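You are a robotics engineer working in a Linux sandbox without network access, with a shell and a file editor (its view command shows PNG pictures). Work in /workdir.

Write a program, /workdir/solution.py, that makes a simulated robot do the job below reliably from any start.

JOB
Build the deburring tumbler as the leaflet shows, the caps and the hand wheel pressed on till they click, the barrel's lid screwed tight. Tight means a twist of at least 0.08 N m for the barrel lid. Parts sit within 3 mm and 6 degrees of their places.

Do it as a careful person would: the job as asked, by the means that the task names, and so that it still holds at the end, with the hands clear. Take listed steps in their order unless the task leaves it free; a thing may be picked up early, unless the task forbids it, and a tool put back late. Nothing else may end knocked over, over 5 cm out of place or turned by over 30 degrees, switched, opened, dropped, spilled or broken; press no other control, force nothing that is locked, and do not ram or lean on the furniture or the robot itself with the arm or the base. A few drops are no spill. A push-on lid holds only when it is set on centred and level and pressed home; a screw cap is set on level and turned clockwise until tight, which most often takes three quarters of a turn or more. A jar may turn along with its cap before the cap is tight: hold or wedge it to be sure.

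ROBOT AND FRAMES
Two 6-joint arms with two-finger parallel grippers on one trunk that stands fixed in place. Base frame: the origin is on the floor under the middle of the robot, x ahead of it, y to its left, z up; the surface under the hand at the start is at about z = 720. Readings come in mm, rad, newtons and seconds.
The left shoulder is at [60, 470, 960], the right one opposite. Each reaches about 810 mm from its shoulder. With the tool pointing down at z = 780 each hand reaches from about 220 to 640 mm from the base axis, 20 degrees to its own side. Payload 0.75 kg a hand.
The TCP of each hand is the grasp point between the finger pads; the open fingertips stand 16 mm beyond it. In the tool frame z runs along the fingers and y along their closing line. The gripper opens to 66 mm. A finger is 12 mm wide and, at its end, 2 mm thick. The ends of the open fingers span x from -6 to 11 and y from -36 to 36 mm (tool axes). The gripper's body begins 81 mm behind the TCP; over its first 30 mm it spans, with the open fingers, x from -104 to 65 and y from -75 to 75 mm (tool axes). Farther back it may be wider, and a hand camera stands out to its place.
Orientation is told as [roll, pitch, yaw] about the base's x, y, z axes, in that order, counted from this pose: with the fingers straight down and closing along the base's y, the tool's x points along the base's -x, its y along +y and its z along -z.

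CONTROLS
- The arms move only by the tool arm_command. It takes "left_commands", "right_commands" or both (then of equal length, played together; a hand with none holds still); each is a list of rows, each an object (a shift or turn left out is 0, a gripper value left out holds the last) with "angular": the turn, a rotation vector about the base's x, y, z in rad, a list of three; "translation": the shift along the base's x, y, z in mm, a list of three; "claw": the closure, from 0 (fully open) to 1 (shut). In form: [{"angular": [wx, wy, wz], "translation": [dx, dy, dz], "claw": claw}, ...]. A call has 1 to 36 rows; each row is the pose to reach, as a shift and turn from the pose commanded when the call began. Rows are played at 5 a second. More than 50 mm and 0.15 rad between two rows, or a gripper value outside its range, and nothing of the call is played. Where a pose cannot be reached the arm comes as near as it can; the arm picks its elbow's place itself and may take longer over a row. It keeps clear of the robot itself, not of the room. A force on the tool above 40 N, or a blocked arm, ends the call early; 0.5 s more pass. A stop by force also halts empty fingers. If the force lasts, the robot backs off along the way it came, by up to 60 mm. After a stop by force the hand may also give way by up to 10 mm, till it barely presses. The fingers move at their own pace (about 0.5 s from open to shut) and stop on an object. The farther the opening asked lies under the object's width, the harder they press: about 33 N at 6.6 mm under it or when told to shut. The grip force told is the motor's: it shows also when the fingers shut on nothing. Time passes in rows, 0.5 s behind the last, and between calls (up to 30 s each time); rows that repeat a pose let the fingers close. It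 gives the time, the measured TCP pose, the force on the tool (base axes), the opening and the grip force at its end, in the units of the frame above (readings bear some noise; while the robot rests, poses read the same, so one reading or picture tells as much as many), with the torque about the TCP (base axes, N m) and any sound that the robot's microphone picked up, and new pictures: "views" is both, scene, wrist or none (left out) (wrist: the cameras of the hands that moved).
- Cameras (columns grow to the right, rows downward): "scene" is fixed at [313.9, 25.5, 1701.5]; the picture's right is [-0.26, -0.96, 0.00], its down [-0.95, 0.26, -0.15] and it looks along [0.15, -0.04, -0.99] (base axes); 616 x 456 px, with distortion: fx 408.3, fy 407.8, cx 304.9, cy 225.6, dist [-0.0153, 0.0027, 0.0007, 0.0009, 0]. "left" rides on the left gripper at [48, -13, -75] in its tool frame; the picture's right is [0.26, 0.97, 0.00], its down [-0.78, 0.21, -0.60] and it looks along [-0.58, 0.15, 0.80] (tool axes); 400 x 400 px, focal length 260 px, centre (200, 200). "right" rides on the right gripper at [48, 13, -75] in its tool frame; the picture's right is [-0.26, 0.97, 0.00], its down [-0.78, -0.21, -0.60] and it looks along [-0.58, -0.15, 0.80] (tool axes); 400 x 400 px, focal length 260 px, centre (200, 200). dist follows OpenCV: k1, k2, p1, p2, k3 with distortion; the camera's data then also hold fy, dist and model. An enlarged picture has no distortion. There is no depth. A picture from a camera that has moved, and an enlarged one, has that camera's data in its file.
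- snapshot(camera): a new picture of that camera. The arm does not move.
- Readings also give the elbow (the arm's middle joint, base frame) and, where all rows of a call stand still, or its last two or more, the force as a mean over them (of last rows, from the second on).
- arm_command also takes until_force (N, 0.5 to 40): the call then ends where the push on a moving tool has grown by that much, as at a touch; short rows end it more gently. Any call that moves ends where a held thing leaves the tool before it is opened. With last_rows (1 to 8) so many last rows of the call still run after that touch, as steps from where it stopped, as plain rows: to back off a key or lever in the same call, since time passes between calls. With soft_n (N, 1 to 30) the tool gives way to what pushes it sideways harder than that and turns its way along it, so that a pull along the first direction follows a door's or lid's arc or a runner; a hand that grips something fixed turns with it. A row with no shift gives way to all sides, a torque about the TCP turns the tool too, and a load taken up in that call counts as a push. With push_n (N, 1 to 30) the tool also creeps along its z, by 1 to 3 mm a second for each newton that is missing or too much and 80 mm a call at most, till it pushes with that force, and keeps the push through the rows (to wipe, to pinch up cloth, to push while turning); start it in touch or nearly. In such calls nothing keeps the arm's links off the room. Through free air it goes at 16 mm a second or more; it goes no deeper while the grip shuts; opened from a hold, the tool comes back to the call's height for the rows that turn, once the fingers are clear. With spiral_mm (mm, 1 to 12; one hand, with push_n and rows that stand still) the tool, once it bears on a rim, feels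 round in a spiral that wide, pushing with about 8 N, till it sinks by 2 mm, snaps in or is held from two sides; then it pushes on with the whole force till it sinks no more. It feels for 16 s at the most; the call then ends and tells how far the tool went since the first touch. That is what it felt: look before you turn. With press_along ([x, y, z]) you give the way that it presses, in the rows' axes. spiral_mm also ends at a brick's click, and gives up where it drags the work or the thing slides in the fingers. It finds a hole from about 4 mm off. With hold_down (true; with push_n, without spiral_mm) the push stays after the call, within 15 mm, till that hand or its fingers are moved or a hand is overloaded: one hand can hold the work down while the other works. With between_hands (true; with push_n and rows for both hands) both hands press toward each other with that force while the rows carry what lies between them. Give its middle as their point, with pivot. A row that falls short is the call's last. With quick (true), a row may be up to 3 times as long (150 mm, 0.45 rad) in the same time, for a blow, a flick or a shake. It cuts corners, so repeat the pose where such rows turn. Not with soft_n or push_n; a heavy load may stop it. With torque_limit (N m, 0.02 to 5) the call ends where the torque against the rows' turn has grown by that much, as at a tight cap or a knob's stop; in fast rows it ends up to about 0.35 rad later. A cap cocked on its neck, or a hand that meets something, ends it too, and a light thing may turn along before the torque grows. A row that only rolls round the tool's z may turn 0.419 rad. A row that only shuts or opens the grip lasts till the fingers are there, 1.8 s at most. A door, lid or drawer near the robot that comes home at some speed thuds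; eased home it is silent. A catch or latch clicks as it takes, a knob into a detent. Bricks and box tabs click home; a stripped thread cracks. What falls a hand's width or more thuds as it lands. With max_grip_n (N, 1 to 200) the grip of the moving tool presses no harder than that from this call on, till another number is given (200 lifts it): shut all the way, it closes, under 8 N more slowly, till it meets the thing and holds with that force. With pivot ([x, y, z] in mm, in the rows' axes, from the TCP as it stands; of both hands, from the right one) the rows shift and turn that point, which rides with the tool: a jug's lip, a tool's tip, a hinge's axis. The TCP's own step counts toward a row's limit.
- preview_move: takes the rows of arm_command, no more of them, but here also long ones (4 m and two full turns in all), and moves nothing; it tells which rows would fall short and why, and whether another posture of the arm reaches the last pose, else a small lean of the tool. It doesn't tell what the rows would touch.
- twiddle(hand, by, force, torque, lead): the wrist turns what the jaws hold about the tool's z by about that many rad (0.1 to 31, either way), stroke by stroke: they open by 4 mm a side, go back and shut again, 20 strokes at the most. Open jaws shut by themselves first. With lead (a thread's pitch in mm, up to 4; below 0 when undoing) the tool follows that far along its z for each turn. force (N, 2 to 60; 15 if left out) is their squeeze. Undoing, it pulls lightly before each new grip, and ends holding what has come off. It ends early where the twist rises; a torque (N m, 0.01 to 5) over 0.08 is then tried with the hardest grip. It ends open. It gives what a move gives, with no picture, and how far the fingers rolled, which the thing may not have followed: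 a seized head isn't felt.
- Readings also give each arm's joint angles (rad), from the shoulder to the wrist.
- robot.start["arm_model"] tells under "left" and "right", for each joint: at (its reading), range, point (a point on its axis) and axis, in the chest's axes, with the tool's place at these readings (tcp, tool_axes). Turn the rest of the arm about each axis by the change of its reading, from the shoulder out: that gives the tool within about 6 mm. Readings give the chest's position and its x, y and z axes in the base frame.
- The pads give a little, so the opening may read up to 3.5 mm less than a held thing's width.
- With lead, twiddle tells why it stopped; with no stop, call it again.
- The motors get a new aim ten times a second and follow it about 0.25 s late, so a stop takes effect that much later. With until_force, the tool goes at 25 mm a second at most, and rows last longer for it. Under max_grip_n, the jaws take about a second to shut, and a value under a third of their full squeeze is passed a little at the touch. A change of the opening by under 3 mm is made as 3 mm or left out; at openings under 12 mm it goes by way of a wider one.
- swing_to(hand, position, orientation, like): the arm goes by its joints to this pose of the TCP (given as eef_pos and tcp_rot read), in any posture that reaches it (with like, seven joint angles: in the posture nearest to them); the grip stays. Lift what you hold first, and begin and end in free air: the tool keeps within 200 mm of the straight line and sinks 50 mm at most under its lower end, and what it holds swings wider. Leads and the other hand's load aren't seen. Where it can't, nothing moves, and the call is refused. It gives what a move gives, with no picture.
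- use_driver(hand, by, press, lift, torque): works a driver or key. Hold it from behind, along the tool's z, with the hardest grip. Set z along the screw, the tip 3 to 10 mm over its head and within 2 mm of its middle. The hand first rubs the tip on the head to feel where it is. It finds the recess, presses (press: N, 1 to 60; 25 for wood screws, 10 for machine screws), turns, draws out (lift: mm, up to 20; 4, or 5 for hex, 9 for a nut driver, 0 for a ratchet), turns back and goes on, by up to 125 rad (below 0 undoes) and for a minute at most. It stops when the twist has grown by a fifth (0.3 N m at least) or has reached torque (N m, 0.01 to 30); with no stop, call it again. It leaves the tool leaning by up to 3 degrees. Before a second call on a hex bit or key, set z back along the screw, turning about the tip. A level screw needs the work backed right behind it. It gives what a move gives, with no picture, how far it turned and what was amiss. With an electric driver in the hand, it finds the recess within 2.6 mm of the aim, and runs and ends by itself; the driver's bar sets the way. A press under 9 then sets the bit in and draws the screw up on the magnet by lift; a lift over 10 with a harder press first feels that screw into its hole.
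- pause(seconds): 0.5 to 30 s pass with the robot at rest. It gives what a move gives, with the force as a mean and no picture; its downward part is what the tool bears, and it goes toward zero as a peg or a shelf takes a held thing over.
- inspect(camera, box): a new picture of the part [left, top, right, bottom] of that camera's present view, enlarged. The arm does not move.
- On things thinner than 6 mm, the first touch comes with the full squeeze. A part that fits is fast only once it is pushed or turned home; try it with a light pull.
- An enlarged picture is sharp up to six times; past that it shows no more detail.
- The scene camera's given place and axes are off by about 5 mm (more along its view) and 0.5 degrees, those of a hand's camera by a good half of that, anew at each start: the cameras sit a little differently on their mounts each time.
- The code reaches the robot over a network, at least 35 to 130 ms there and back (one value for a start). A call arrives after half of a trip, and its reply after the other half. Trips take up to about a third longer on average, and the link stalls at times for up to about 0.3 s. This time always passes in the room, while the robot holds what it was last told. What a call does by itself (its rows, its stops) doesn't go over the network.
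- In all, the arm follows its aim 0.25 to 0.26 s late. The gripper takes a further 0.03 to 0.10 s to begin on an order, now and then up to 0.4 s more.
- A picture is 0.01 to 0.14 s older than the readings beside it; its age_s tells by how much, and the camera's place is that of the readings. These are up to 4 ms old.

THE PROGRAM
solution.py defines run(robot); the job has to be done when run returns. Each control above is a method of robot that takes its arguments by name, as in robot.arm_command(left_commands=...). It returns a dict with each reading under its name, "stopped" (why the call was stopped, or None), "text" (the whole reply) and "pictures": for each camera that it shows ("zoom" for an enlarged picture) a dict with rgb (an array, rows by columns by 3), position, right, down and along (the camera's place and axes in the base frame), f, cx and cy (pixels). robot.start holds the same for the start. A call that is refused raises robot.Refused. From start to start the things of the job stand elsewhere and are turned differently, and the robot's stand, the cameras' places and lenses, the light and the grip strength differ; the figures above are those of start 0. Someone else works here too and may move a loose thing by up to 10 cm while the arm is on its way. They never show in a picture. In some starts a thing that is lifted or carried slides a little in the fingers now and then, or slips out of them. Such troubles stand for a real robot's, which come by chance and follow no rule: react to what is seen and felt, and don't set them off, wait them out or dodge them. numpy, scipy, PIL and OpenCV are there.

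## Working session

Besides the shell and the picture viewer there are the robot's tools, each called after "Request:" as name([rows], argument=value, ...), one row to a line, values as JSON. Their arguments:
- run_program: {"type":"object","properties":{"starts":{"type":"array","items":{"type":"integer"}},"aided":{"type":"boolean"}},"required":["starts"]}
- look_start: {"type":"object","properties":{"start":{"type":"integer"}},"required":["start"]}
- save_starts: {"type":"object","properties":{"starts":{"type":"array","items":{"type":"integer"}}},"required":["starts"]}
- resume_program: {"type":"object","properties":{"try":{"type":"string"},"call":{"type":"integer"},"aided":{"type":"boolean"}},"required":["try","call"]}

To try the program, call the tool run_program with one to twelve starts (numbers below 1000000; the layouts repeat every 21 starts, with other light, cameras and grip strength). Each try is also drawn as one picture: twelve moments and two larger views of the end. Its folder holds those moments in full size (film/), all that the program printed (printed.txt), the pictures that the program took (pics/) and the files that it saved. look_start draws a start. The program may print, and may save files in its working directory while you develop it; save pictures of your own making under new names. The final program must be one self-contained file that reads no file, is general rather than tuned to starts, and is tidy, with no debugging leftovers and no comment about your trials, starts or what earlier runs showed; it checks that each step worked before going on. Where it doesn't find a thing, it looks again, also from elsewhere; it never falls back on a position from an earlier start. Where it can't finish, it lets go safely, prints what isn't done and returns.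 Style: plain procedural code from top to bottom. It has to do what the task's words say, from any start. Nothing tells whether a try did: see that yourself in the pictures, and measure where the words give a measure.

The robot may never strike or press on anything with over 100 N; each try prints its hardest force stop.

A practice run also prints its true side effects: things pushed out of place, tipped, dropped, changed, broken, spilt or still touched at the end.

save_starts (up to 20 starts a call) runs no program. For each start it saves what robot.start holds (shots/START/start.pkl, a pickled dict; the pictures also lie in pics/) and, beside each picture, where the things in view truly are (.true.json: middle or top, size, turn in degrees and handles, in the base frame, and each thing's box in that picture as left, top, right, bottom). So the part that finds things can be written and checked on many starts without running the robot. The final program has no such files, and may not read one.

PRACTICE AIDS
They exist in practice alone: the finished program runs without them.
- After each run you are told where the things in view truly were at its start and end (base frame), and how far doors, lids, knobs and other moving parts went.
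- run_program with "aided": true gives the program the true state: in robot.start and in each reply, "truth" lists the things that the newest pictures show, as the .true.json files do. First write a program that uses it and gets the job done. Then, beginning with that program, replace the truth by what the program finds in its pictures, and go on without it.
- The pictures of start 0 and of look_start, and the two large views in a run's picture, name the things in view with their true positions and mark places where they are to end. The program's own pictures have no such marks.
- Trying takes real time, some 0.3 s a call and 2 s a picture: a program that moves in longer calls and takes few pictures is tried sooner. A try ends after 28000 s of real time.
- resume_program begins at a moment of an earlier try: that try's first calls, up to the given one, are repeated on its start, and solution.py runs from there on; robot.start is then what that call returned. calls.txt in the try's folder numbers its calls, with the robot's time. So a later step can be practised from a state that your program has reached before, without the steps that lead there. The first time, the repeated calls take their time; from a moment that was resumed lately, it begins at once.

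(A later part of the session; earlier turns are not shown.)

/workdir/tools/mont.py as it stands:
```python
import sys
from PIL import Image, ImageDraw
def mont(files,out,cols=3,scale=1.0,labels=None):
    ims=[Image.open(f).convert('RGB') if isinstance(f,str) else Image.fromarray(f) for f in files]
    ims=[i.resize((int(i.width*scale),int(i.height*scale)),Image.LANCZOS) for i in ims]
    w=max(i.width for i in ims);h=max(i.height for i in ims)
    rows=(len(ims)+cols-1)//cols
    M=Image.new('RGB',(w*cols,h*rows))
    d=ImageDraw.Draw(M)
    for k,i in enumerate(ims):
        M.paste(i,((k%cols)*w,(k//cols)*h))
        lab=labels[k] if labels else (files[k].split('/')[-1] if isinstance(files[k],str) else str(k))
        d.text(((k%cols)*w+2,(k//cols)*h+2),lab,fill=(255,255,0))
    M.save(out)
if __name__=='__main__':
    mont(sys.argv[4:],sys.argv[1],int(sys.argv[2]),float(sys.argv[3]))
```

View /workdir/v/a.png

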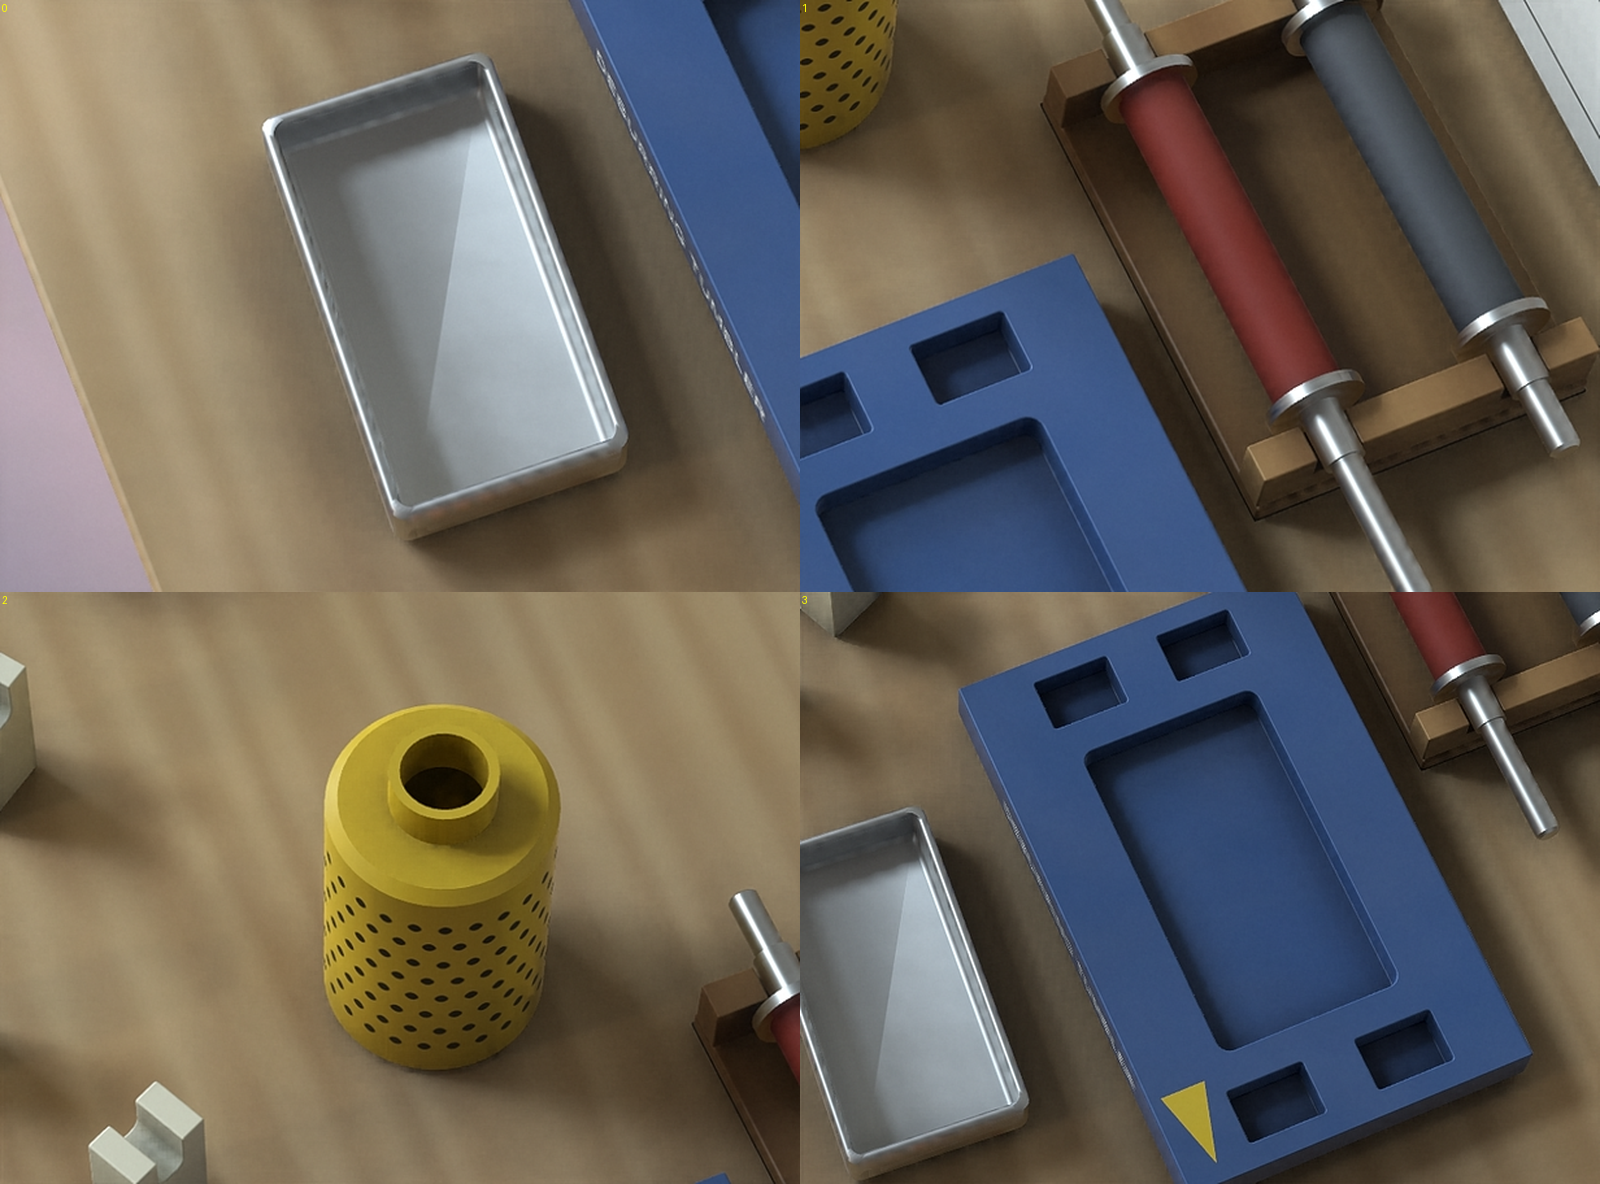

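View /workdir/v/b.png

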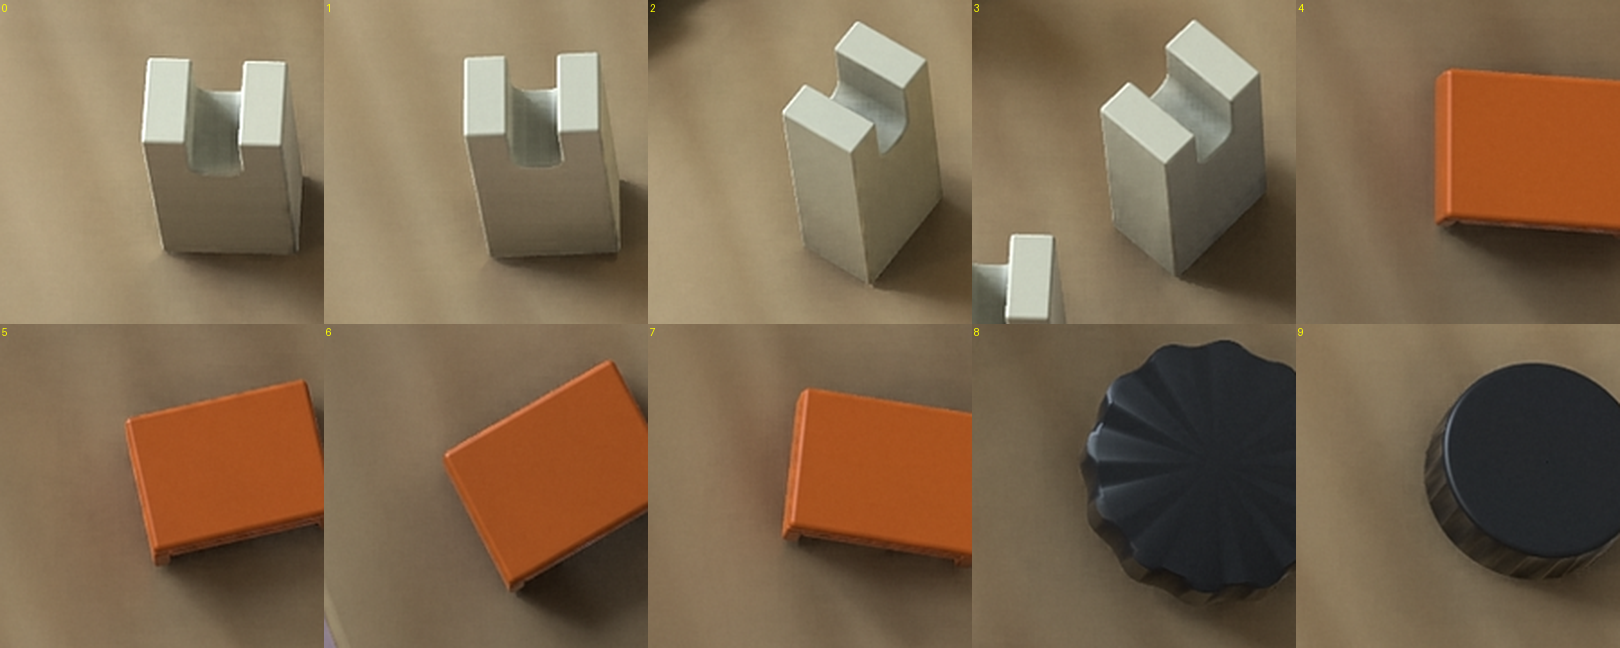

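```bash
cd /workdir; mkdir -p dev; cat > dev/rec.py <<'E'
"""development only: records every call and reply"""
import pickle,time,numpy as np
class Rec:
    def __init__(s,robot):
        s._r=robot; s.start=robot.start; s.Refused=robot.Refused; s.n=0; s.f=open('log.pkl','wb'); s._log('start',{},robot.start)
    def _log(s,name,kw,r):
        q={k:v for k,v in r.items() if k!='pictures'}
        q['pictures']={c:{k:v for k,v in p.items() if k!='rgb'} for c,p in r.get('pictures',{}).items()}
        pickle.dump((s.n,name,kw,q),s.f); s.f.flush()
    def __getattr__(s,name):
        fn=getattr(s._r,name)
        def call(**kw):
            s.n+=1
            r=fn(**kw); s._log(name,kw,r); return r
        return call
def load(d):
    out=[]
    with open(d+'/log.pkl','rb') as f:
        while True:
            try: out.append(pickle.load(f))
            except EOFError: return out
E
cat > dev/lib0.py <<'E'
import numpy as np
from scipy.spatial.transform import Rotation as Rot
R0=np.diag([-1.,1,-1])
SH={'left':np.array([60,470,960.]),'right':np.array([60,-470,960.])}
class G: pass
g=G()
def T_(R,p):
    T=np.eye(4);T[:3,:3]=R;T[:3,3]=p;return T
def init(robot):
    g.r=robot;g.s=dict(robot.start)
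def upd(r):
    g.s.update(r);return r
def pose(h):
    return T_(Rot.from_euler('xyz',g.s[h+'_tcp_rot']).as_matrix()@R0,g.s[h+'_eef_pos'])
def orient(az,tilt):
    return Rot.from_euler('z',az).as_matrix()@Rot.from_euler('y',-tilt).as_matrix()@R0
def radial(h,p): return np.arctan2(p[1]-SH[h][1],p[0]-SH[h][0])
def move(h,T,step=25,claw=None,hold=1,**kw):
    A=pose(h);d=T[:3,3]-A[:3,3];w=Rot.from_matrix(T[:3,:3]@A[:3,:3].T).as_rotvec()
    n=int(max(1,np.ceil(np.linalg.norm(d)/step),np.ceil(np.linalg.norm(w)/0.12)))
    n=min(n,36-hold)
    rows=[{'translation':(d*min(i,n)/n).tolist(),'angular':(w*min(i,n)/n).tolist()} for i in range(1,n+1+hold)]
    if claw is not None:
        for r in rows:r['claw']=claw
    r=upd(g.r.arm_command(**{h+'_commands':rows},**kw))
    B=pose(h)
    print(h,'move err',np.round(B[:3,3]-T[:3,3],1),np.round(np.degrees(Rot.from_matrix(B[:3,:3]@T[:3,:3].T).as_rotvec()),1),'F',r[h+'_contact_force'],r['stopped'])
    return r
def shift(h,d,w=(0,0,0),n=1,hold=1,**kw):
    d=np.array(d,float);w=np.array(w,float)
    rows=[{'translation':(d*min(i,n)/n).tolist(),'angular':(w*min(i,n)/n).tolist()} for i in range(1,n+1+hold)]
    return upd(g.r.arm_command(**{h+'_commands':rows},**kw))
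def proj(c,p):
    d=np.array(p)-c['position']; z=d@c['along']
    return np.array([c['cx']+c['f']*(d@c['right'])/z, c['cy']+c['f']*(d@c['down'])/z])
def zoom(h,c,p,size):
    u,v=proj(c,p);k=max(34,c['f']*size/2/np.linalg.norm(np.array(p)-c['position']))
    k=min(k,199);u=np.clip(u,k,400-k);v=np.clip(v,k,400-k)
    return g.r.inspect(camera=h,box=[int(u-k),int(v-k),int(u+k),int(v+k)])
E
cat > solution.py <<'E'
import sys; sys.path.insert(0,'/workdir/dev')
from lib0 import *
from rec import Rec
def run(robot):
    robot=Rec(robot);init(robot)
    tr={}
    for t in robot.start['truth']: tr.setdefault(t['name'],[]).append(np.array(t['centre']))
    shift('left',[0,250,0],n=8)
    def look(h,p,tilt,back,size,az=None,up=0):
        az=radial(h,p) if az is None else az
        R=orient(az,np.radians(tilt))
        along=R@np.array([-.58,0,.8])
        cam=p-along*back
        tcp=cam-R@np.array([48,0,-75])+[0,0,up]
        print('tcp',tcp)
        r=move(h,T_(R,tcp),views='both')
        zoom(h,r['pictures'][h],p,size)
        return r
    B=tr['tumbler base'][0]
    look('right',B,0,260,230)
    look('right',B,20,220,230)
    look('right',B,0,200,230)
    for ax in range(3):
        for sgn in (1,-1):
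            P=[]
            for i in range(8):
                d=np.zeros(3);d[ax]=sgn
                p0=pose('right')[:3,3]
                r=shift('right',d,hold=0)
                P.append(np.round(pose('right')[:3,3]-p0,1).tolist())
            print(ax,sgn,P,r['right_contact_force'])
    shift('right',[0,0,60],n=3)
    p=tr['drive roller'][0]
    look('right',p,20,220,200)
    shift('right',[0,0,60],n=3)
    p=tr['barrel lid'][0]
    look('right',p,20,220,70)
    look('right',p,35,220,70)
    p=tr['hand wheel'][0]
    shift('right',[0,0,60],n=3)
    look('right',p,20,200,70)
    look('right',p,35,180,70)
    p=tr['bearing cap'][0]
    look('right',p,20,200,60)
    look('right',p,30,160,60)
    shift('right',[0,0,160],n=6)
    p=tr['bearing block'][0]
    look('left',p,20,260,80)
    look('left',p,38,260,80)
    p=tr['tumbler barrel'][0]
    look('left',p,40,260,130)
    p=tr['chip pan'][0]
    look('left',p,35,260,130)
E
```

```text
(no output)
```

Request:
run_program(starts=[1], aided=true)

```text
start 1: the program ran to its end; ended at 69 s after 81 calls; force stops 0; side effects: none; picture: runs/005_start1/film.png
truly, at the start (base frame, mm): chip pan middle [417.0, -24.0, 730.0], turned -139.0 degrees; bearing block middle [493.0, 60.0, 743.0], turned -160.0 degrees; bearing block middle [559.0, 113.0, 743.0], turned -155.0 degrees; bearing block middle [637.0, 132.0, 743.0], turned -101.0 degrees; bearing block middle [538.0, 42.0, 743.0], turned -110.0 degrees; drive roller middle [602.0, -129.0, 740.0], turned 135.0 degrees; idle roller middle [645.0, -157.0, 740.0], turned 135.0 degrees; tumbler barrel middle [628.0, 3.0, 769.0], turned 65.0 degrees; bearing cap middle [288.0, -267.0, 726.0], turned -162.0 degrees; bearing cap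 middle [324.0, -89.0, 726.0], turned -145.0 degrees; bearing cap middle [239.0, -137.0, 726.0], turned -129.0 degrees; bearing cap middle [331.0, -206.0, 726.0], turned -167.0 degrees; hand wheel middle [390.0, -230.0, 729.0], turned 65.0 degrees; barrel lid middle [475.0, -296.0, 727.0], turned 62.0 degrees; leaflet middle [669.0, -332.0, 853.0], turned -137.0 degrees; tumbler base middle [491.0, -110.0, 730.0], turned -135.0 degrees
truly, at the end (base frame, mm): chip pan middle [417.0, -24.0, 730.0], turned -139.0 degrees; bearing block middle [493.0, 60.0, 743.0], turned -160.0 degrees; bearing block middle [559.0, 113.0, 743.0], turned -155.0 degrees; bearing block middle [637.0, 132.0, 743.0], turned -101.0 degrees; bearing block middle [538.0, 42.0, 743.0], turned -110.0 degrees; drive roller middle [602.0, -129.0, 740.0], turned 135.0 degrees; idle roller middle [645.0, -157.0, 740.0], turned 135.0 degrees; tumbler barrel middle [628.0, 3.0, 769.0], turned 65.0 degrees; bearing cap middle [288.0, -267.0, 726.0], turned -162.0 degrees; bearing cap middle [324.0, -89.0, 726.0], turned -145.0 degrees; bearing cap middle [239.0, -137.0, 726.0], turned -129.0 degrees; bearing cap middle [331.0, -206.0, 726.0], turned -167.0 degrees; hand wheel middle [390.0, -230.0, 729.0], turned 65.0 degrees; barrel lid middle [475.0, -296.0, 727.0], turned 62.0 degrees; tumbler base middle [491.0, -110.0, 730.0], turned -135.0 degrees; buckle prong middle [672.0, 205.0, 726.0], turned -122.0 degrees
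err [-0.4  2.2 -4.5] [-0.4  0.2  0.2] F [5.3, 4.2, -2.7] None
tcp [ 438.8106136  -153.59206289  815.        ]
right move err [-0.9  1.8  2.9] [ 0.5 -0.6 -0.1] F [-7.5, -7.0, 1.3] None
0 1 [[0.8, 0.7, 0.8], [0.6, 0.1, -0.5], [0.8, -0.5, 0.3], [0.4, 0.2, 0.3], [1.8, 0.0, -0.7], [0.5, 0.4, 0.3], [2.0, 0.2, 0.5], [0.9, 0.3, -0.5]] [-7.8, -6.8, 1.5]
0 -1 [[0.1, 0.1, 0.0], [0.0, 0.0, 0.0], [-0.1, -0.1, -0.1], [-1.9, -1.4, -2.6], [-1.2, -1.3, -1.7], [-0.2, -0.1, -0.2], [-0.1, -0.1, -0.1], [-1.3, -0.1, -1.1]] [6.3, 6.1, -0.6]
1 1 [[-0.9, 0.9, 0.0], [-0.7, 0.6, -0.1], [-0.3, 0.3, 0.2], [-0.2, 0.6, 0.1], [-0.7, 1.0, 0.2], [0.8, 0.7, 1.1], [0.4, 2.1, 1.3], [-0.3, 0.5, 0.1]] [-5.8, -5.3, 0.7]
1 -1 [[-0.1, -0.1, 0.2], [0.0, 0.0, 0.0], [0.0, 0.0, 0.0], [0.0, -0.1, -0.1], [0.6, -0.5, 0.0], [-0.2, -0.9, -0.7], [-1.4, -1.9, -1.9], [0.3, -0.9, -0.7]] [6.2, 5.2, -0.9]
2 1 [[-0.1, -0.1, -0.1], [-0.1, -0.1, 0.0], [0.0, -0.1, 0.1], [-0.2, -0.5, 0.0], [0.0, -0.1, 0.2], [-0.6, -0.5, 0.2], [-0.2, -0.2, 0.2], [-0.6, -0.3, 0.3]] [3.1, 2.2, -5.0]
2 -1 [[0.1, 0.0, 0.2], [0.1, 0.0, 0.3], [0.1, 0.0, 0.1], [0.1, 0.0, 0.2], [0.1, 0.1, 0.1], [1.0, 0.6, 0.1], [0.4, 0.3, 0.1], [0.4, 0.6, -0.1]] [6.7, 4.1, -1.0]
tcp [ 509.44992737 -187.22799773  807.68415129]
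right move err [ 2.7  1.8 13.7] [ 0.5 -1.3 -0.1] F [3.5, 1.4, 1.1] None
tcp [ 374.16118156 -338.27940821  794.68415129]
right move err [ 1.3  1.5 15.4] [ 0.4 -1.   0.2] F [6.4, 3.8, -4.5] None
tcp [ 361.44178048 -343.61236192  764.07767214]
right move err [4.  1.  6.9] [ 0.7 -1.  -0.1] F [1.7, 1.4, 4.0] None
tcp [ 314.81115085 -284.68279938  785.61650302]
right move err [2.6 0.1 6.1] [ 0.2 -1.2 -0.2] F [-4.6, -2.2, 2.4] None
tcp [ 320.62908581 -280.45157395  753.17178005]
right move err [3.2 2.4 1.4] [0.3 0.  0.2] F [2.3, 2.1, 4.4] None
tcp [ 218.56318094 -328.82313276  782.61650302]
right move err [ 44.   18.7 -15.9] [ 3.9 -4.7 -2.4] F [2.8, 2.0, -9.4] None
tcp [ 239.23113273 -310.42140375  749.4993464 ]
right move err [23.1  0.4 17.2] [-2.7  3.  -2.4] F [1.5, 1.8, -7.9] None
tcp [389.82500863 157.69456458 832.81944783]
left move err [-2.9  5.4 -1.9] [-0.1  0.8 -0.2] F [-4.1, 4.9, 2.3] None
tcp [374.72050952 171.99674618 784.51543057]
left move err [ 3.  -4.1  3.6] [-0.5 -0.6  0. ] F [2.3, -0.2, 3.6] None
tcp [501.13430995 107.30682615 804.80534466]
left move err [-4.6  1.2 -5.1] [ 0.4  0.3 -0.2] F [-6.3, 5.1, 2.8] None
tcp [322.99353567 106.08177417 779.98356423]
left move err [97.8  2.8  1.9] [-0.6 -1.2  8.1] F [4.9, -5.5, -5.6] None
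```

```bash
cd /workdir; ls runs/005_start1/pics/*.png | xargs -n1 basename | tr '\n' ' '; python3 tools/mont.py v/a.png 4 1.0 runs/005_start1/pics/*_zoom.png;  python3 tools/mont.py v/b.png 4 0.7 $(ls runs/005_start1/pics/*_scene.png | sed -n '2p;3p;6p;9p;10p;11p;12p;15p'); head -12 runs/005_start1/printed.txt
```

```text
000_left.png 000_right.png 000_scene.png 002_right.png 002_scene.png 003_zoom.png 004_right.png 004_scene.png 005_zoom.png 006_right.png 006_scene.png 007_zoom.png 064_right.png 064_scene.png 065_zoom.png 067_right.png 067_scene.png 068_zoom.png 069_right.png 069_scene.png 070_zoom.png 072_right.png 072_scene.png 073_zoom.png 074_right.png 074_scene.png 075_zoom.png 076_right.png 076_scene.png 077_zoom.png 078_right.png 078_scene.png 079_zoom.png 081_left.png 081_scene.png 082_zoom.png 083_left.png 083_scene.png 084_zoom.png 085_left.png 085_scene.png 086_zoom.png 087_left.png 087_scene.png 088_zoom.png tcp [ 412.10192761 -175.90094213  863.        ]
right move err [-3.3 -6.2  0.9] [ 0.3  0.6 -0.3] F [-6.5, -4.7, 1.2] None
tcp [ 407.07979892 -180.0957596   797.68415129]
right move err [-0.4  2.2 -4.5] [-0.4  0.2  0.2] F [5.3, 4.2, -2.7] None
tcp [ 438.8106136  -153.59206289  815.        ]
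right move err [-0.9  1.8  2.9] [ 0.5 -0.6 -0.1] F [-7.5, -7.0, 1.3] None
0 1 [[0.8, 0.7, 0.8], [0.6, 0.1, -0.5], [0.8, -0.5, 0.3], [0.4, 0.2, 0.3], [1.8, 0.0, -0.7], [0.5, 0.4, 0.3], [2.0, 0.2, 0.5], [0.9, 0.3, -0.5]] [-7.8, -6.8, 1.5]
0 -1 [[0.1, 0.1, 0.0], [0.0, 0.0, 0.0], [-0.1, -0.1, -0.1], [-1.9, -1.4, -2.6], [-1.2, -1.3, -1.7], [-0.2, -0.1, -0.2], [-0.1, -0.1, -0.1], [-1.3, -0.1, -1.1]] [6.3, 6.1, -0.6]
1 1 [[-0.9, 0.9, 0.0], [-0.7, 0.6, -0.1], [-0.3, 0.3, 0.2], [-0.2, 0.6, 0.1], [-0.7, 1.0, 0.2], [0.8, 0.7, 1.1], [0.4, 2.1, 1.3], [-0.3, 0.5, 0.1]] [-5.8, -5.3, 0.7]
1 -1 [[-0.1, -0.1, 0.2], [0.0, 0.0, 0.0], [0.0, 0.0, 0.0], [0.0, -0.1, -0.1], [0.6, -0.5, 0.0], [-0.2, -0.9, -0.7], [-1.4, -1.9, -1.9], [0.3, -0.9, -0.7]] [6.2, 5.2, -0.9]
2 1 [[-0.1, -0.1, -0.1], [-0.1, -0.1, 0.0], [0.0, -0.1, 0.1], [-0.2, -0.5, 0.0], [0.0, -0.1, 0.2], [-0.6, -0.5, 0.2], [-0.2, -0.2, 0.2], [-0.6, -0.3, 0.3]] [3.1, 2.2, -5.0]
2 -1 [[0.1, 0.0, 0.2], [0.1, 0.0, 0.3], [0.1, 0.0, 0.1], [0.1, 0.0, 0.2], [0.1, 0.1, 0.1], [1.0, 0.6, 0.1], [0.4, 0.3, 0.1], [0.4, 0.6, -0.1]] [6.7, 4.1, -1.0]
```

View /workdir/v/a.png

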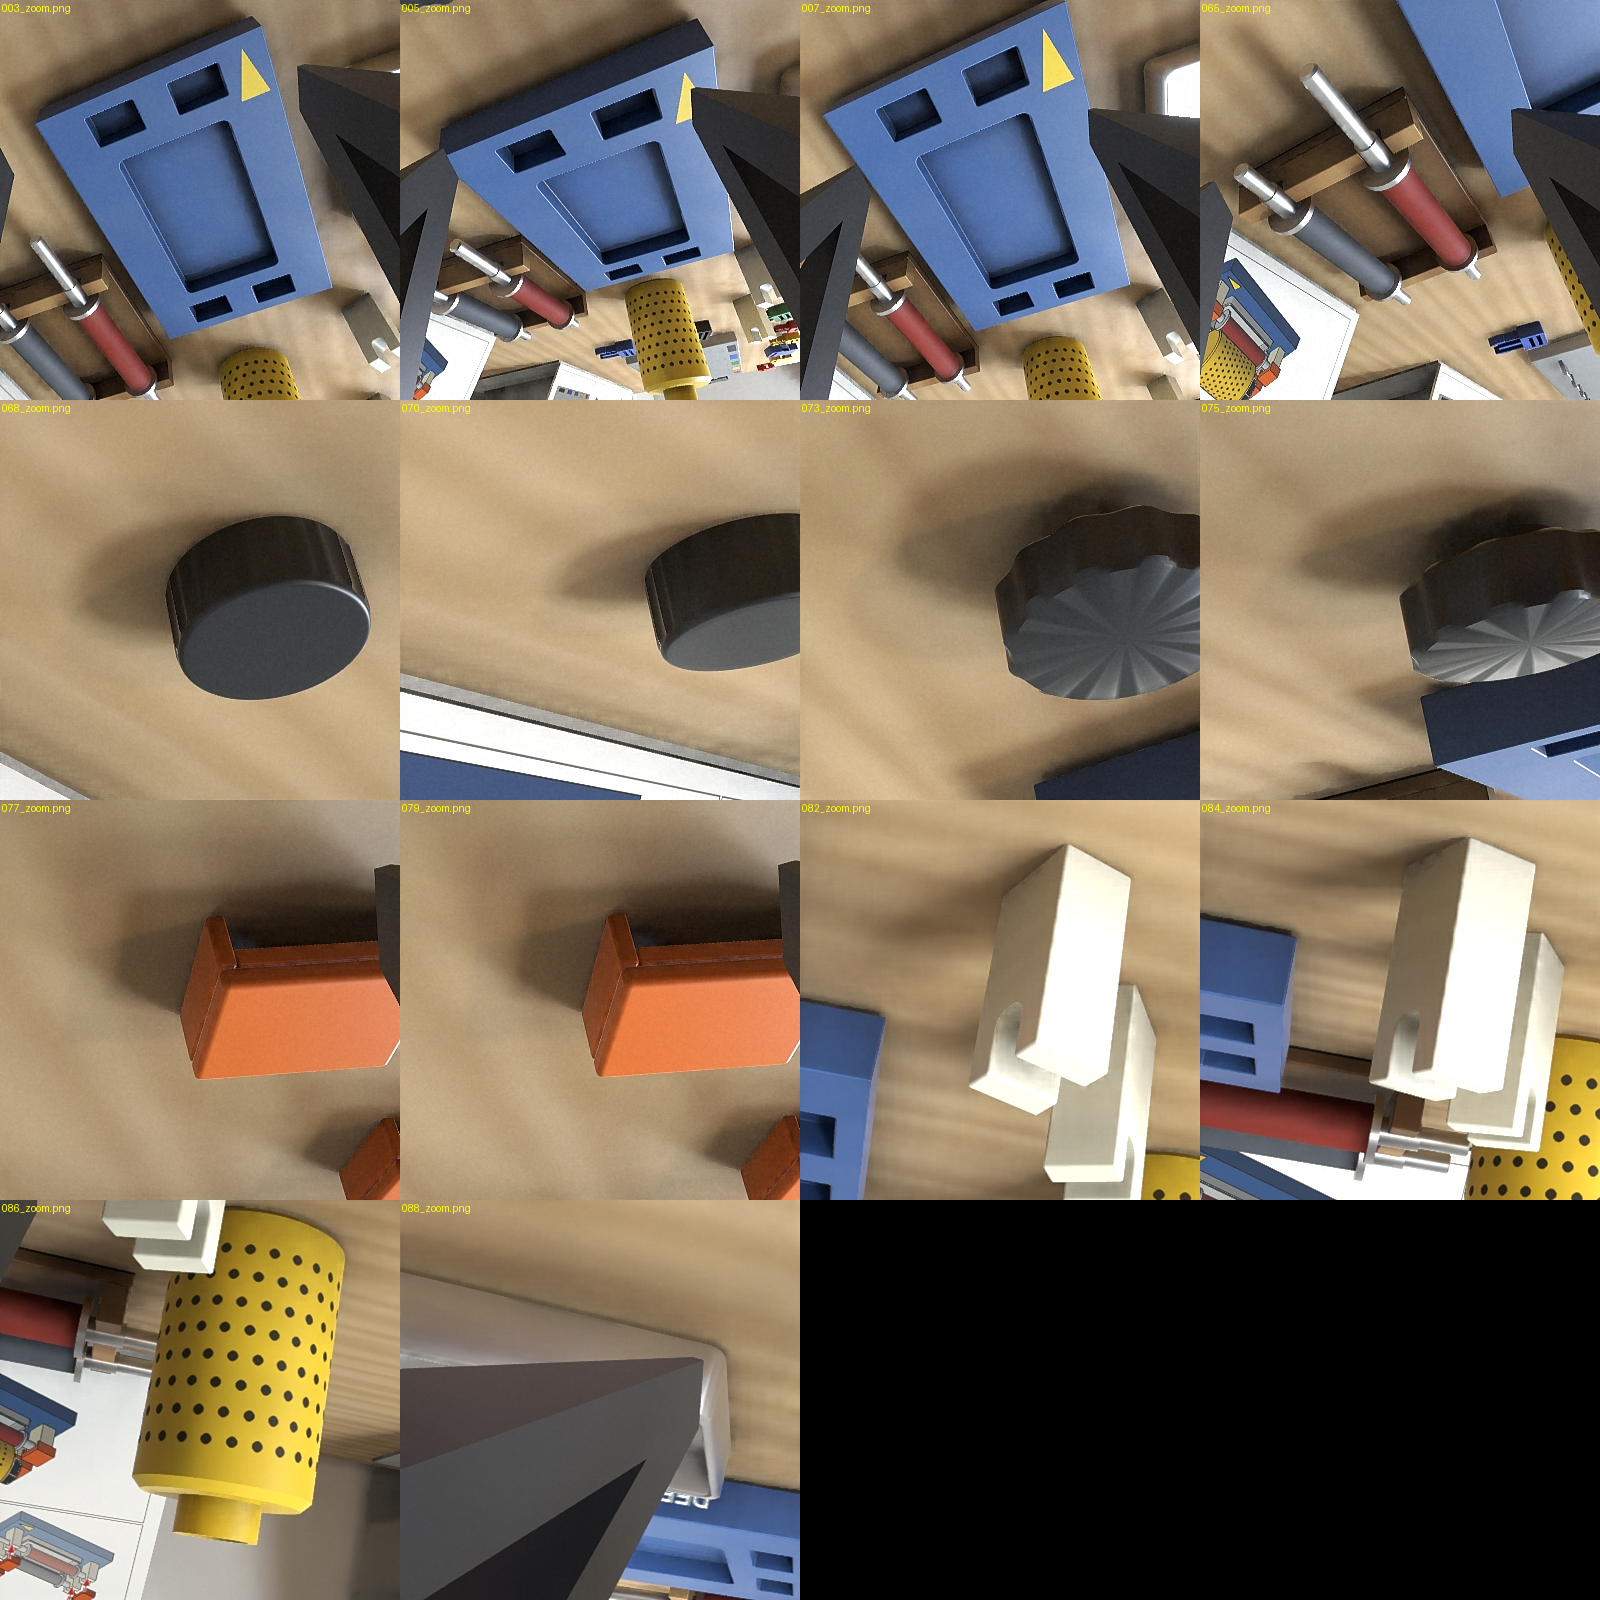

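View /workdir/v/b.png

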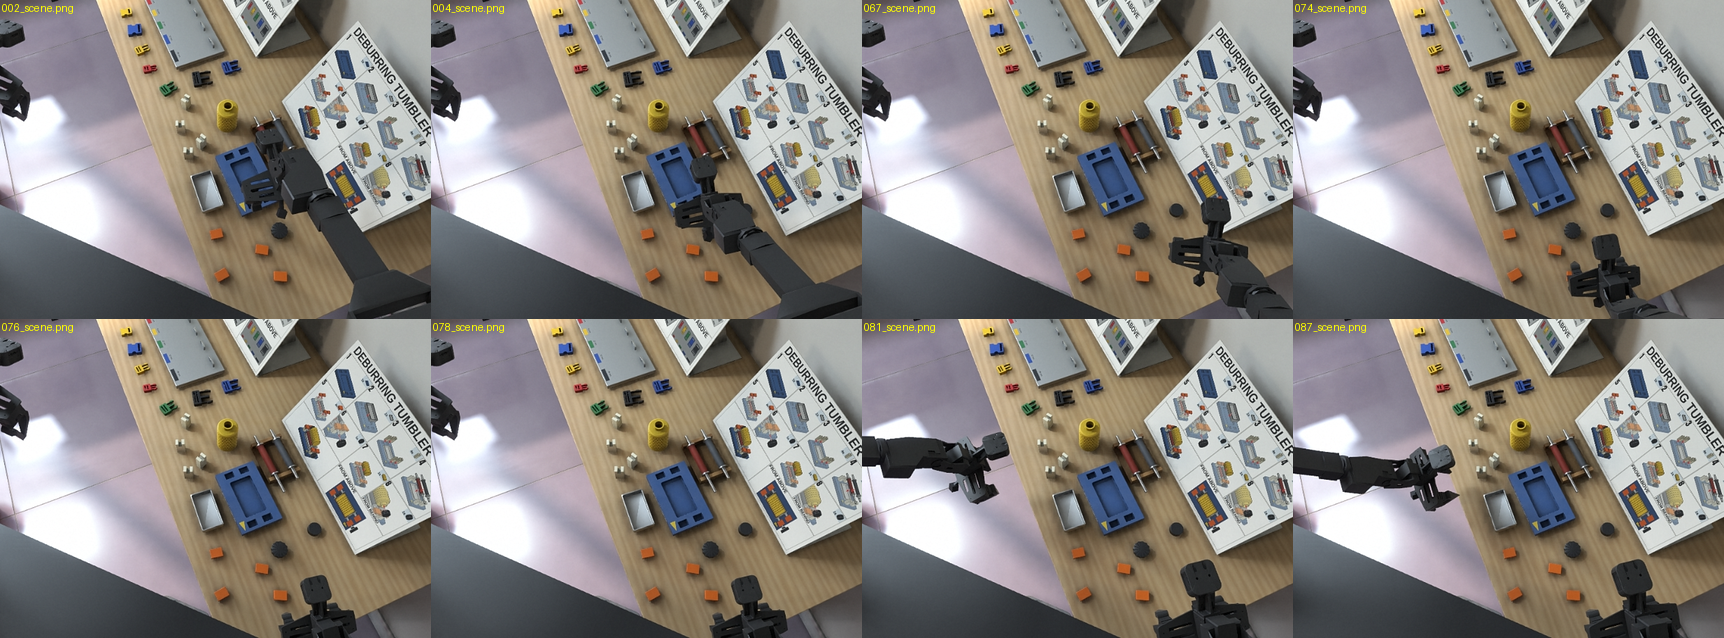

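```bash
cd /workdir; cat > dev/kin.py <<'E'
import numpy as np
from scipy.spatial.transform import Rotation as Rot
J6=[0,1,3,4,5,6]
def rv(w): return Rot.from_rotvec(w).as_matrix()
class Arm:
    def __init__(s,m,chest=np.array([0,0,960.])):
        s.at=np.array(m['at'])[J6];s.pt=np.array(m['point'])[J6]+chest;s.ax=np.array(m['axis'])[J6];s.ax/=np.linalg.norm(s.ax,axis=1)[:,None]
        s.T=np.eye(4);s.T[:3,:3]=Rot.from_matrix(np.array(m['tool_axes']).T).as_matrix();s.T[:3,3]=np.array(m['tcp'])+chest
        s.rng=np.array(m['range'])[J6]
    def fk(s,q):
        M=np.eye(4);A=[];P=[]
        for i in range(6):
            A.append(M[:3,:3]@s.ax[i]);P.append(M[:3,:3]@s.pt[i]+M[:3,3])
            R=rv(s.ax[i]*(q[i]-s.at[i]));D=np.eye(4);D[:3,:3]=R;D[:3,3]=s.pt[i]-R@s.pt[i]
            M=M@D
        T=M@s.T;A=np.array(A);P=np.array(P)
        return T,np.vstack([np.cross(A,T[:3,3]-P).T,A.T])
    def ik(s,T,q):
        q=np.array(q,float)
        for i in range(30):
            F,J=s.fk(q);e=np.r_[T[:3,3]-F[:3,3],Rot.from_matrix(T[:3,:3]@F[:3,:3].T).as_rotvec()]
            dq=np.linalg.solve(J,e);m=np.abs(dq).max();q+=dq*min(1,.3/max(m,1e-9))
            if m<1e-7:break
        return q
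E
cat > tools/sysid.py <<'E'
import sys;sys.path.insert(0,'dev')
from kin import *;from rec import load;from lib0 import R0,T_
np.set_printoptions(linewidth=200,suppress=True,precision=1)
L=load(sys.argv[1])
st=L[0][3]
for h in('right',):
    arm=Arm(st['arm_model'][h])
    P=lambda r:T_(Rot.from_euler('xyz',r[h+'_tcp_rot']).as_matrix()@R0,r[h+'_eef_pos'])
    C=P(st);X=[];Y=[]
    for n,name,kw,r in L[1:]:
        if name!='arm_command':continue
        if 'short' in r['text'] : print(n,[l for l in r['text'].split('\n') if 'short' in l])
        if h+'_commands' not in kw: continue
        row=kw[h+'_commands'][-1];C=T_(rv(row['angular'])@C[:3,:3],C[:3,3]+row['translation'])
        q0=np.array(r[h+'_joint angles'])[J6];q=arm.ik(P(r),q0);qc=arm.ik(C,q)
        J=arm.fk(q)[1];tau=J.T@np.r_[np.array(r[h+'_contact_force'])/1000,r[h+'_wrist_torque']]
        print(n,'q',(q-np.round(arm.at,1))*1000,'e',(qc-q)*1000,'tau',np.round(tau*100),'dq',(q-q0)*1000 if n<6 else '')
        if n<66:X.append(qc-q);Y.append(tau)
    X=np.array(X);Y=np.array(Y)
    for j in range(6): print(j,np.polyfit(X[:,j],Y[:,j],1))
E
python3 tools/sysid.py runs/005_start1
```

```text
2 q [ 285.1  362.5   87.6   12.4 -402.6 -412.3] e [ 10.8  17.5 -26.3 -12.3   3.7  11.6] tau [ 29.  45. 261.  -1. 182.  -6.] dq [-0.9 -0.5  0.6  2.4 -0.6 -2.3]
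4 q [  301.4   353.4   451.8    -8.  -1104.8  -392.9] e [  6.9   0.4 -13.9 -31.5   1.8  35.4] tau [  -4.   31. -183.   -9.  -88.   -7.] dq [-0.6 -0.6  0.8  2.  -0.8  0.1]
6 q [ 299.7  549.4  -72.9    0.  -448.1 -396. ] e [  1.5  15.2 -30.6 -11.1  17.5   5.9] tau [-29.  58. 296.  -5. 181.   3.] dq 
8 q [ 299.8  551.3  -79.5    0.  -443.4 -396. ] e [  0.2  15.6 -28.5 -11.1  14.9   4.5] tau [ -9.   7. 240.   4. 160.   5.] dq 
9 q [ 299.1  553.7  -82.2    0.  -443.2 -396.6] e [ -0.5  15.6 -30.3 -11.1  16.8   3.8] tau [ 39.  58. 275.  21. 167.   1.] dq 
10 q [ 297.3  554.1  -84.     0.  -441.7 -396.4] e [  0.   17.6 -32.9 -11.1  17.4   2.3] tau [ 43.  83. 301.  22. 175.   5.] dq 
11 q [ 297.1  555.   -86.7    0.1 -439.9 -398.6] e [ -1.   19.1 -34.7 -11.1  17.6   3.2] tau [  2.  33. 310.   8. 203.   4.] dq 
12 q [ 294.8  560.4  -94.2    0.1 -437.8 -401. ] e [  0.   16.2 -31.8 -11.1  17.6   4.3] tau [ 31.  71. 303.  23. 185.   7.] dq 
13 q [ 294.8  561.8  -98.1    0.1 -435.4 -401. ] e [ -1.2  17.1 -32.4 -11.   17.3   3. ] tau [ -4.  84. 305.   5. 182.   4.] dq 
14 q [ 292.5  564.9 -105.8    0.1 -432.8 -403.3] e [ -0.2  16.4 -29.3 -11.1  16.9   4. ] tau [-24.  97. 306.   1. 175.   6.] dq 
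15 q [ 291.8  568.5 -110.6    0.1 -431.5 -404. ] e [ -0.8  15.3 -29.1 -11.   17.8   3.4] tau [-17.  46. 286.  -1. 181.   4.] dq 
16 q [ 291.8  568.9 -111.4    0.1 -431.2 -404. ] e [  0.4  12.4 -23.7 -11.1  15.2   4.6] tau [ -1. -30.  74.   7.  65.   2.] dq 
17 q [ 291.8  568.9 -111.4    0.1 -431.2 -404. ] e [  1.7  10.  -19.1 -11.1  13.1   5.9] tau [21. -7. 81. 10. 57.  2.] dq 
18 q [ 291.8  569.9 -112.9    0.1 -428.7 -404. ] e [  3.    6.6 -13.1 -11.1   8.5   7.3] tau [ -2. -49. -84.   1. -38.   2.] dq 
19 q [ 292.1  569.4 -102.1    0.1 -434.9 -403.7] e [  4.    4.7 -19.4 -11.1  12.7   8.3] tau [  32.  -69. -172.   11.  -84.   -3.] dq 
20 q [ 291.6  569.9  -96.6    0.1 -435.9 -403.2] e [  5.7   1.8 -20.3 -11.1  11.5   9.1] tau [  -9.  -65. -200.    4. -110.    4.] dq 
21 q [ 291.7  569.6  -95.2    0.1 -437.  -403.1] e [  6.9  -0.2 -17.2 -11.2  10.5  10.3] tau [  14.  -44. -198.   12. -116.    4.] dq 
22 q [ 291.7  569.3  -94.4    0.1 -437.6 -403.1] e [  8.3  -2.3 -13.6 -11.2   9.   11.7] tau [ -12.  -95. -256.   -2. -138.    0.] dq 
23 q [ 293.2  569.7  -91.     0.1 -438.4 -400.6] e [  8.   -5.2 -12.6 -11.2   7.8  10.5] tau [  33.  -76. -264.   12. -152.    0.] dq 
24 q [ 295.8  569.4  -90.3    0.1 -438.7 -398. ] e [  7.   -2.8 -17.  -11.2   9.9   9.4] tau [ -36.  -36. -182.  -12. -110.   -2.] dq 
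25 q [ 297.6  569.1  -89.4    0.1 -439.3 -396.2] e [  6.7  -0.5 -21.7 -11.2  12.3   9.1] tau [-23. -16. -55.  -4. -39.   2.] dq 
26 q [ 298.5  568.6  -89.3    0.1 -439.  -395.3] e [  7.4   2.  -25.6 -11.2  13.7   9.8] tau [-51. 156. 199. -11.  72.   2.] dq 
27 q [ 299.6  569.2  -90.7    0.1 -438.1 -394.1] e [  7.7   3.5 -28.  -11.2  14.6  10.1] tau [  1.  93. 135.   1.  61.  -1.] dq 
28 q [ 302.1  569.2  -91.5    0.1 -437.3 -391.7] e [  6.8   5.5 -31.  -11.2  15.7   9.1] tau [-13. 116. 216.  -0. 103.   2.] dq 
29 q [ 302.2  568.7  -94.8    0.  -436.5 -391.6] e [  8.2   8.  -31.5 -11.2  16.7  10.6] tau [-57. 164. 263. -18. 117.  -0.] dq 
30 q [ 304.9  569.2 -100.6   -0.  -435.2 -388.8] e [  7.    9.5 -29.6 -11.2  17.2   9.3] tau [-39. 139. 287. -10. 146.   2.] dq 
31 q [ 306.   569.3 -101.3   -0.  -434.7 -387.7] e [  7.4  11.5 -32.8 -11.2  18.5   9.6] tau [-13.  69. 241.  -3. 147.  -0.] dq 
32 q [ 306.   568.6 -100.6   -0.  -434.6 -387.7] e [  5.9  10.2 -29.6 -11.2  16.6   8.2] tau [ -2.  59. 158.   4.  91.  -0.] dq 
33 q [ 306.   568.6 -100.6   -0.  -434.6 -387.7] e [  4.4   8.1 -25.8 -11.1  14.8   6.7] tau [ 35.  34. 104.  19.  62.   1.] dq 
34 q [ 306.   568.6 -100.6   -0.  -434.6 -387.7] e [  2.9   6.1 -21.9 -11.1  13.    5.2] tau [   4. -111. -149.    1.  -57.   -4.] dq 
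35 q [ 305.9  568.5 -100.1   -0.  -435.  -387.9] e [  1.5   4.1 -18.5 -11.1  11.6   3.8] tau [  33.  -38. -105.   15.  -53.    2.] dq 
36 q [ 304.3  568.9 -100.9   -0.  -434.7 -389.4] e [  1.5   1.7 -14.  -11.1   9.4   3.9] tau [ -43. -101. -214.  -11. -107.    2.] dq 
37 q [ 303.2  569.1  -98.5    0.  -435.2 -390.6] e [  1.1  -0.5 -12.6 -11.2   8.2   3.5] tau [  21.  -67. -185.   14.  -99.    3.] dq 
38 q [ 302.1  568.3  -89.8    0.1 -438.1 -391.7] e [  0.7  -1.7 -17.5 -11.2   9.3   3.1] tau [  -7.  -58. -243.    5. -142.    6.] dq 
39 q [ 300.3  568.4  -87.4    0.1 -440.7 -393.5] e [  1.   -3.9 -16.2 -11.2  10.1   3.4] tau [  -1.  -52. -233.   -1. -138.    0.] dq 
40 q [ 300.3  568.2  -86.5    0.1 -441.3 -393.5] e [  1.   -5.2 -17.7 -11.2  13.    3.4] tau [   5.   -9. -224.    7. -152.    3.] dq 
41 q [ 300.2  567.7  -85.7    0.1 -441.7 -393.5] e [  1.   -6.5 -19.2 -11.2  15.8   3.4] tau [ -19.  -31. -248.    2. -170.    6.] dq 
42 q [ 300.1  567.4  -85.4    0.1 -441.6 -393.7] e [  1.2  -7.7 -20.2 -11.2  18.    3.5] tau [   3.   18. -235.    7. -186.    3.] dq 
43 q [ 299.5  568.4  -87.3    0.1 -436.7 -394.2] e [  1.7 -10.3 -19.1 -11.2  15.5   4. ] tau [  21.    8. -248.   12. -202.    3.] dq 
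44 q [ 299.4  567.8  -87.     0.1 -436.4 -394.4] e [  1.8 -11.4 -20.1 -11.2  17.6   4.1] tau [  23.   27. -233.   10. -202.    0.] dq 
45 q [ 299.4  566.9  -86.1    0.1 -433.5 -394.4] e [  1.8 -12.1 -21.8 -11.2  17.    4.1] tau [  35.   90. -125.   16. -144.    5.] dq 
46 q [ 299.3  565.7  -84.6    0.1 -433.8 -394.4] e [  1.9 -12.6 -24.  -11.2  19.6   4.1] tau [ -39.  121. -145.  -11. -170.    1.] dq 
47 q [ 300.5  566.3  -86.8   -2.1 -427.1 -392.3] e [  0.8 -14.7 -22.6  -8.9  15.4   1.9] tau [-18. 169. -22.   2. -98.   3.] dq 
48 q [ 300.3  565.6  -86.2   -2.1 -428.  -392.4] e [  0.9 -12.4 -22.4  -8.9  13.9   2.1] tau [  8. 166. -16.   3. -86.   1.] dq 
49 q [ 300.2  565.3  -86.8   -2.1 -427.1 -392.5] e [  1.  -10.5 -21.   -8.9  10.6   2.2] tau [-21.  88. -51.  -5. -75.   1.] dq 
50 q [ 300.1  565.4  -87.3   -2.1 -426.7 -392.6] e [  1.2  -9.  -19.8  -8.9   7.8   2.4] tau [ 36.  90. -25.  15. -49.   1.] dq 
51 q [ 299.9  565.3  -87.9   -2.1 -426.  -392.8] e [  1.3  -7.2 -18.5  -9.    4.8   2.6] tau [ 13.  82. -30.   6. -43.  -0.] dq 
52 q [ 299.6  564.3  -86.5   -1.  -428.5 -393.7] e [  1.7  -4.6 -19.2 -10.1   4.9   3.5] tau [ 14. 104.  32.   9.  -2.   2.] dq 
53 q [ 299.6  564.6  -87.4   -2.2 -432.8 -393.1] e [  1.6  -3.3 -17.5  -8.9   6.9   2.9] tau [ -25.  -41. -128.  -10.  -65.   -2.] dq 
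54 q [ 299.6  563.5  -85.8   -2.2 -437.4 -393.1] e [  1.7  -0.6 -18.5  -8.9   9.1   3. ] tau [  21.  -10. -117.   13.  -65.    6.] dq 
55 q [ 300.   565.2  -88.5   -2.2 -437.3 -392.7] e [  1.3  -0.6 -15.   -8.9   6.7   2.6] tau [ -60.  -42. -220.  -16. -133.    2.] dq 
56 q [ 299.5  491.3 -134.5    0.2 -298.5 -396.3] e [  1.7 -12.9 -31.8 -10.6  16.7   4.4] tau [ 37. 217.  98.  15. -35.  -0.] dq 
57 q [ 163.4  482.    93.2   -8.  -905.8 -392.8] e [  2.1   7.7 -19.5 -11.7   7.8  11. ] tau [ -40.  -95. -152.    0.  -61.    6.] dq 
59 q [ 164.4  409.    42.5   -5.5 -756.2 -394.4] e [  1.1 -18.6 -21.5 -10.7  10.2   8.2] tau [  8. 294. 168.   5.  13.   1.] dq 
60 q [   -1.1    57.1   902.4     3.7 -1285.2  -406.3] e [  3.8   5.1 -10.3 -47.   -5.6  52.8] tau [  43.   71. -189.   -5.  -78.   -9.] dq 
62 q [   -8.5   222.2  1113.    -14.2 -1924.9  -388.9] e [ 10.2  24.5 -10.8  41.   -3.7 -29.1] tau [  10. -151. -146.    6.  -60.    9.] dq 
64 q [  -11.2   -37.9  1121.1   -78.2 -1654.3  -327.7] e [  12.9    6.6  -16.5  151.     0.9 -138. ] tau [ 15. 207. 105.   3.  40.   5.] dq 
65 q [  230.2    70.8  1001.2   -95.3 -1397.2  -303.9] e [  3.8  24.8 -19.2 -66.8   5.3  69.9] tau [ 33. -15. 154.  -1.  50.  -4.] dq 
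67 q [  223.5   290.1  1111.    -18.8 -1972.7  -387.6] e [  9.6  21.6  -9.5  38.2   1.  -26.9] tau [  16. -186. -190.   -8.  -80.   -5.] dq 
69 ["right hand out of reach, approached as far as the arm can: row 4 (row 4: the arm would meet the robot's body; short by 27.0 mm and 0.07 rad)"]
69 q [  261.    104.7  1265.7   -32.1 -1783.1  -392.3] e [  80.2 -154.9   84.3  206.6  188.3 -169.9] tau [-12. 154. -55.   9.  -1.   7.] dq 
71 ["right hand out of reach, approached as far as the arm can: row 1 (row 1: the arm would meet the robot's body; short by 14.0 mm and 0.035 rad)"]
71 q [  262.    104.1  1265.8   -32.1 -1781.6  -392.3] e [ 187.3  -13.   181.   145.6 -118.8  -40.9] tau [  9. 133. -26.   1.   1.   4.] dq 
73 q [ 265.1 -599.9 1088.     6.4 -887.7 -428.4] e [ 184.3 -243.5  130.1  -70.   154.   145.6] tau [ 16. 122. 142.  -0.   6.  -5.] dq 
80 ["left hand out of reach, approached as far as the arm can: row 4 (row 4: the arm can't take that pose from this posture; short by 20.0 mm and 0.035 rad)"]
0 [-7.5  0. ]
1 [-19.7   0.4]
2 [-261.2   -5.8]
3 [0.2 0. ]
4 [63.3 -0.9]
5 [-0.7  0. ]
```

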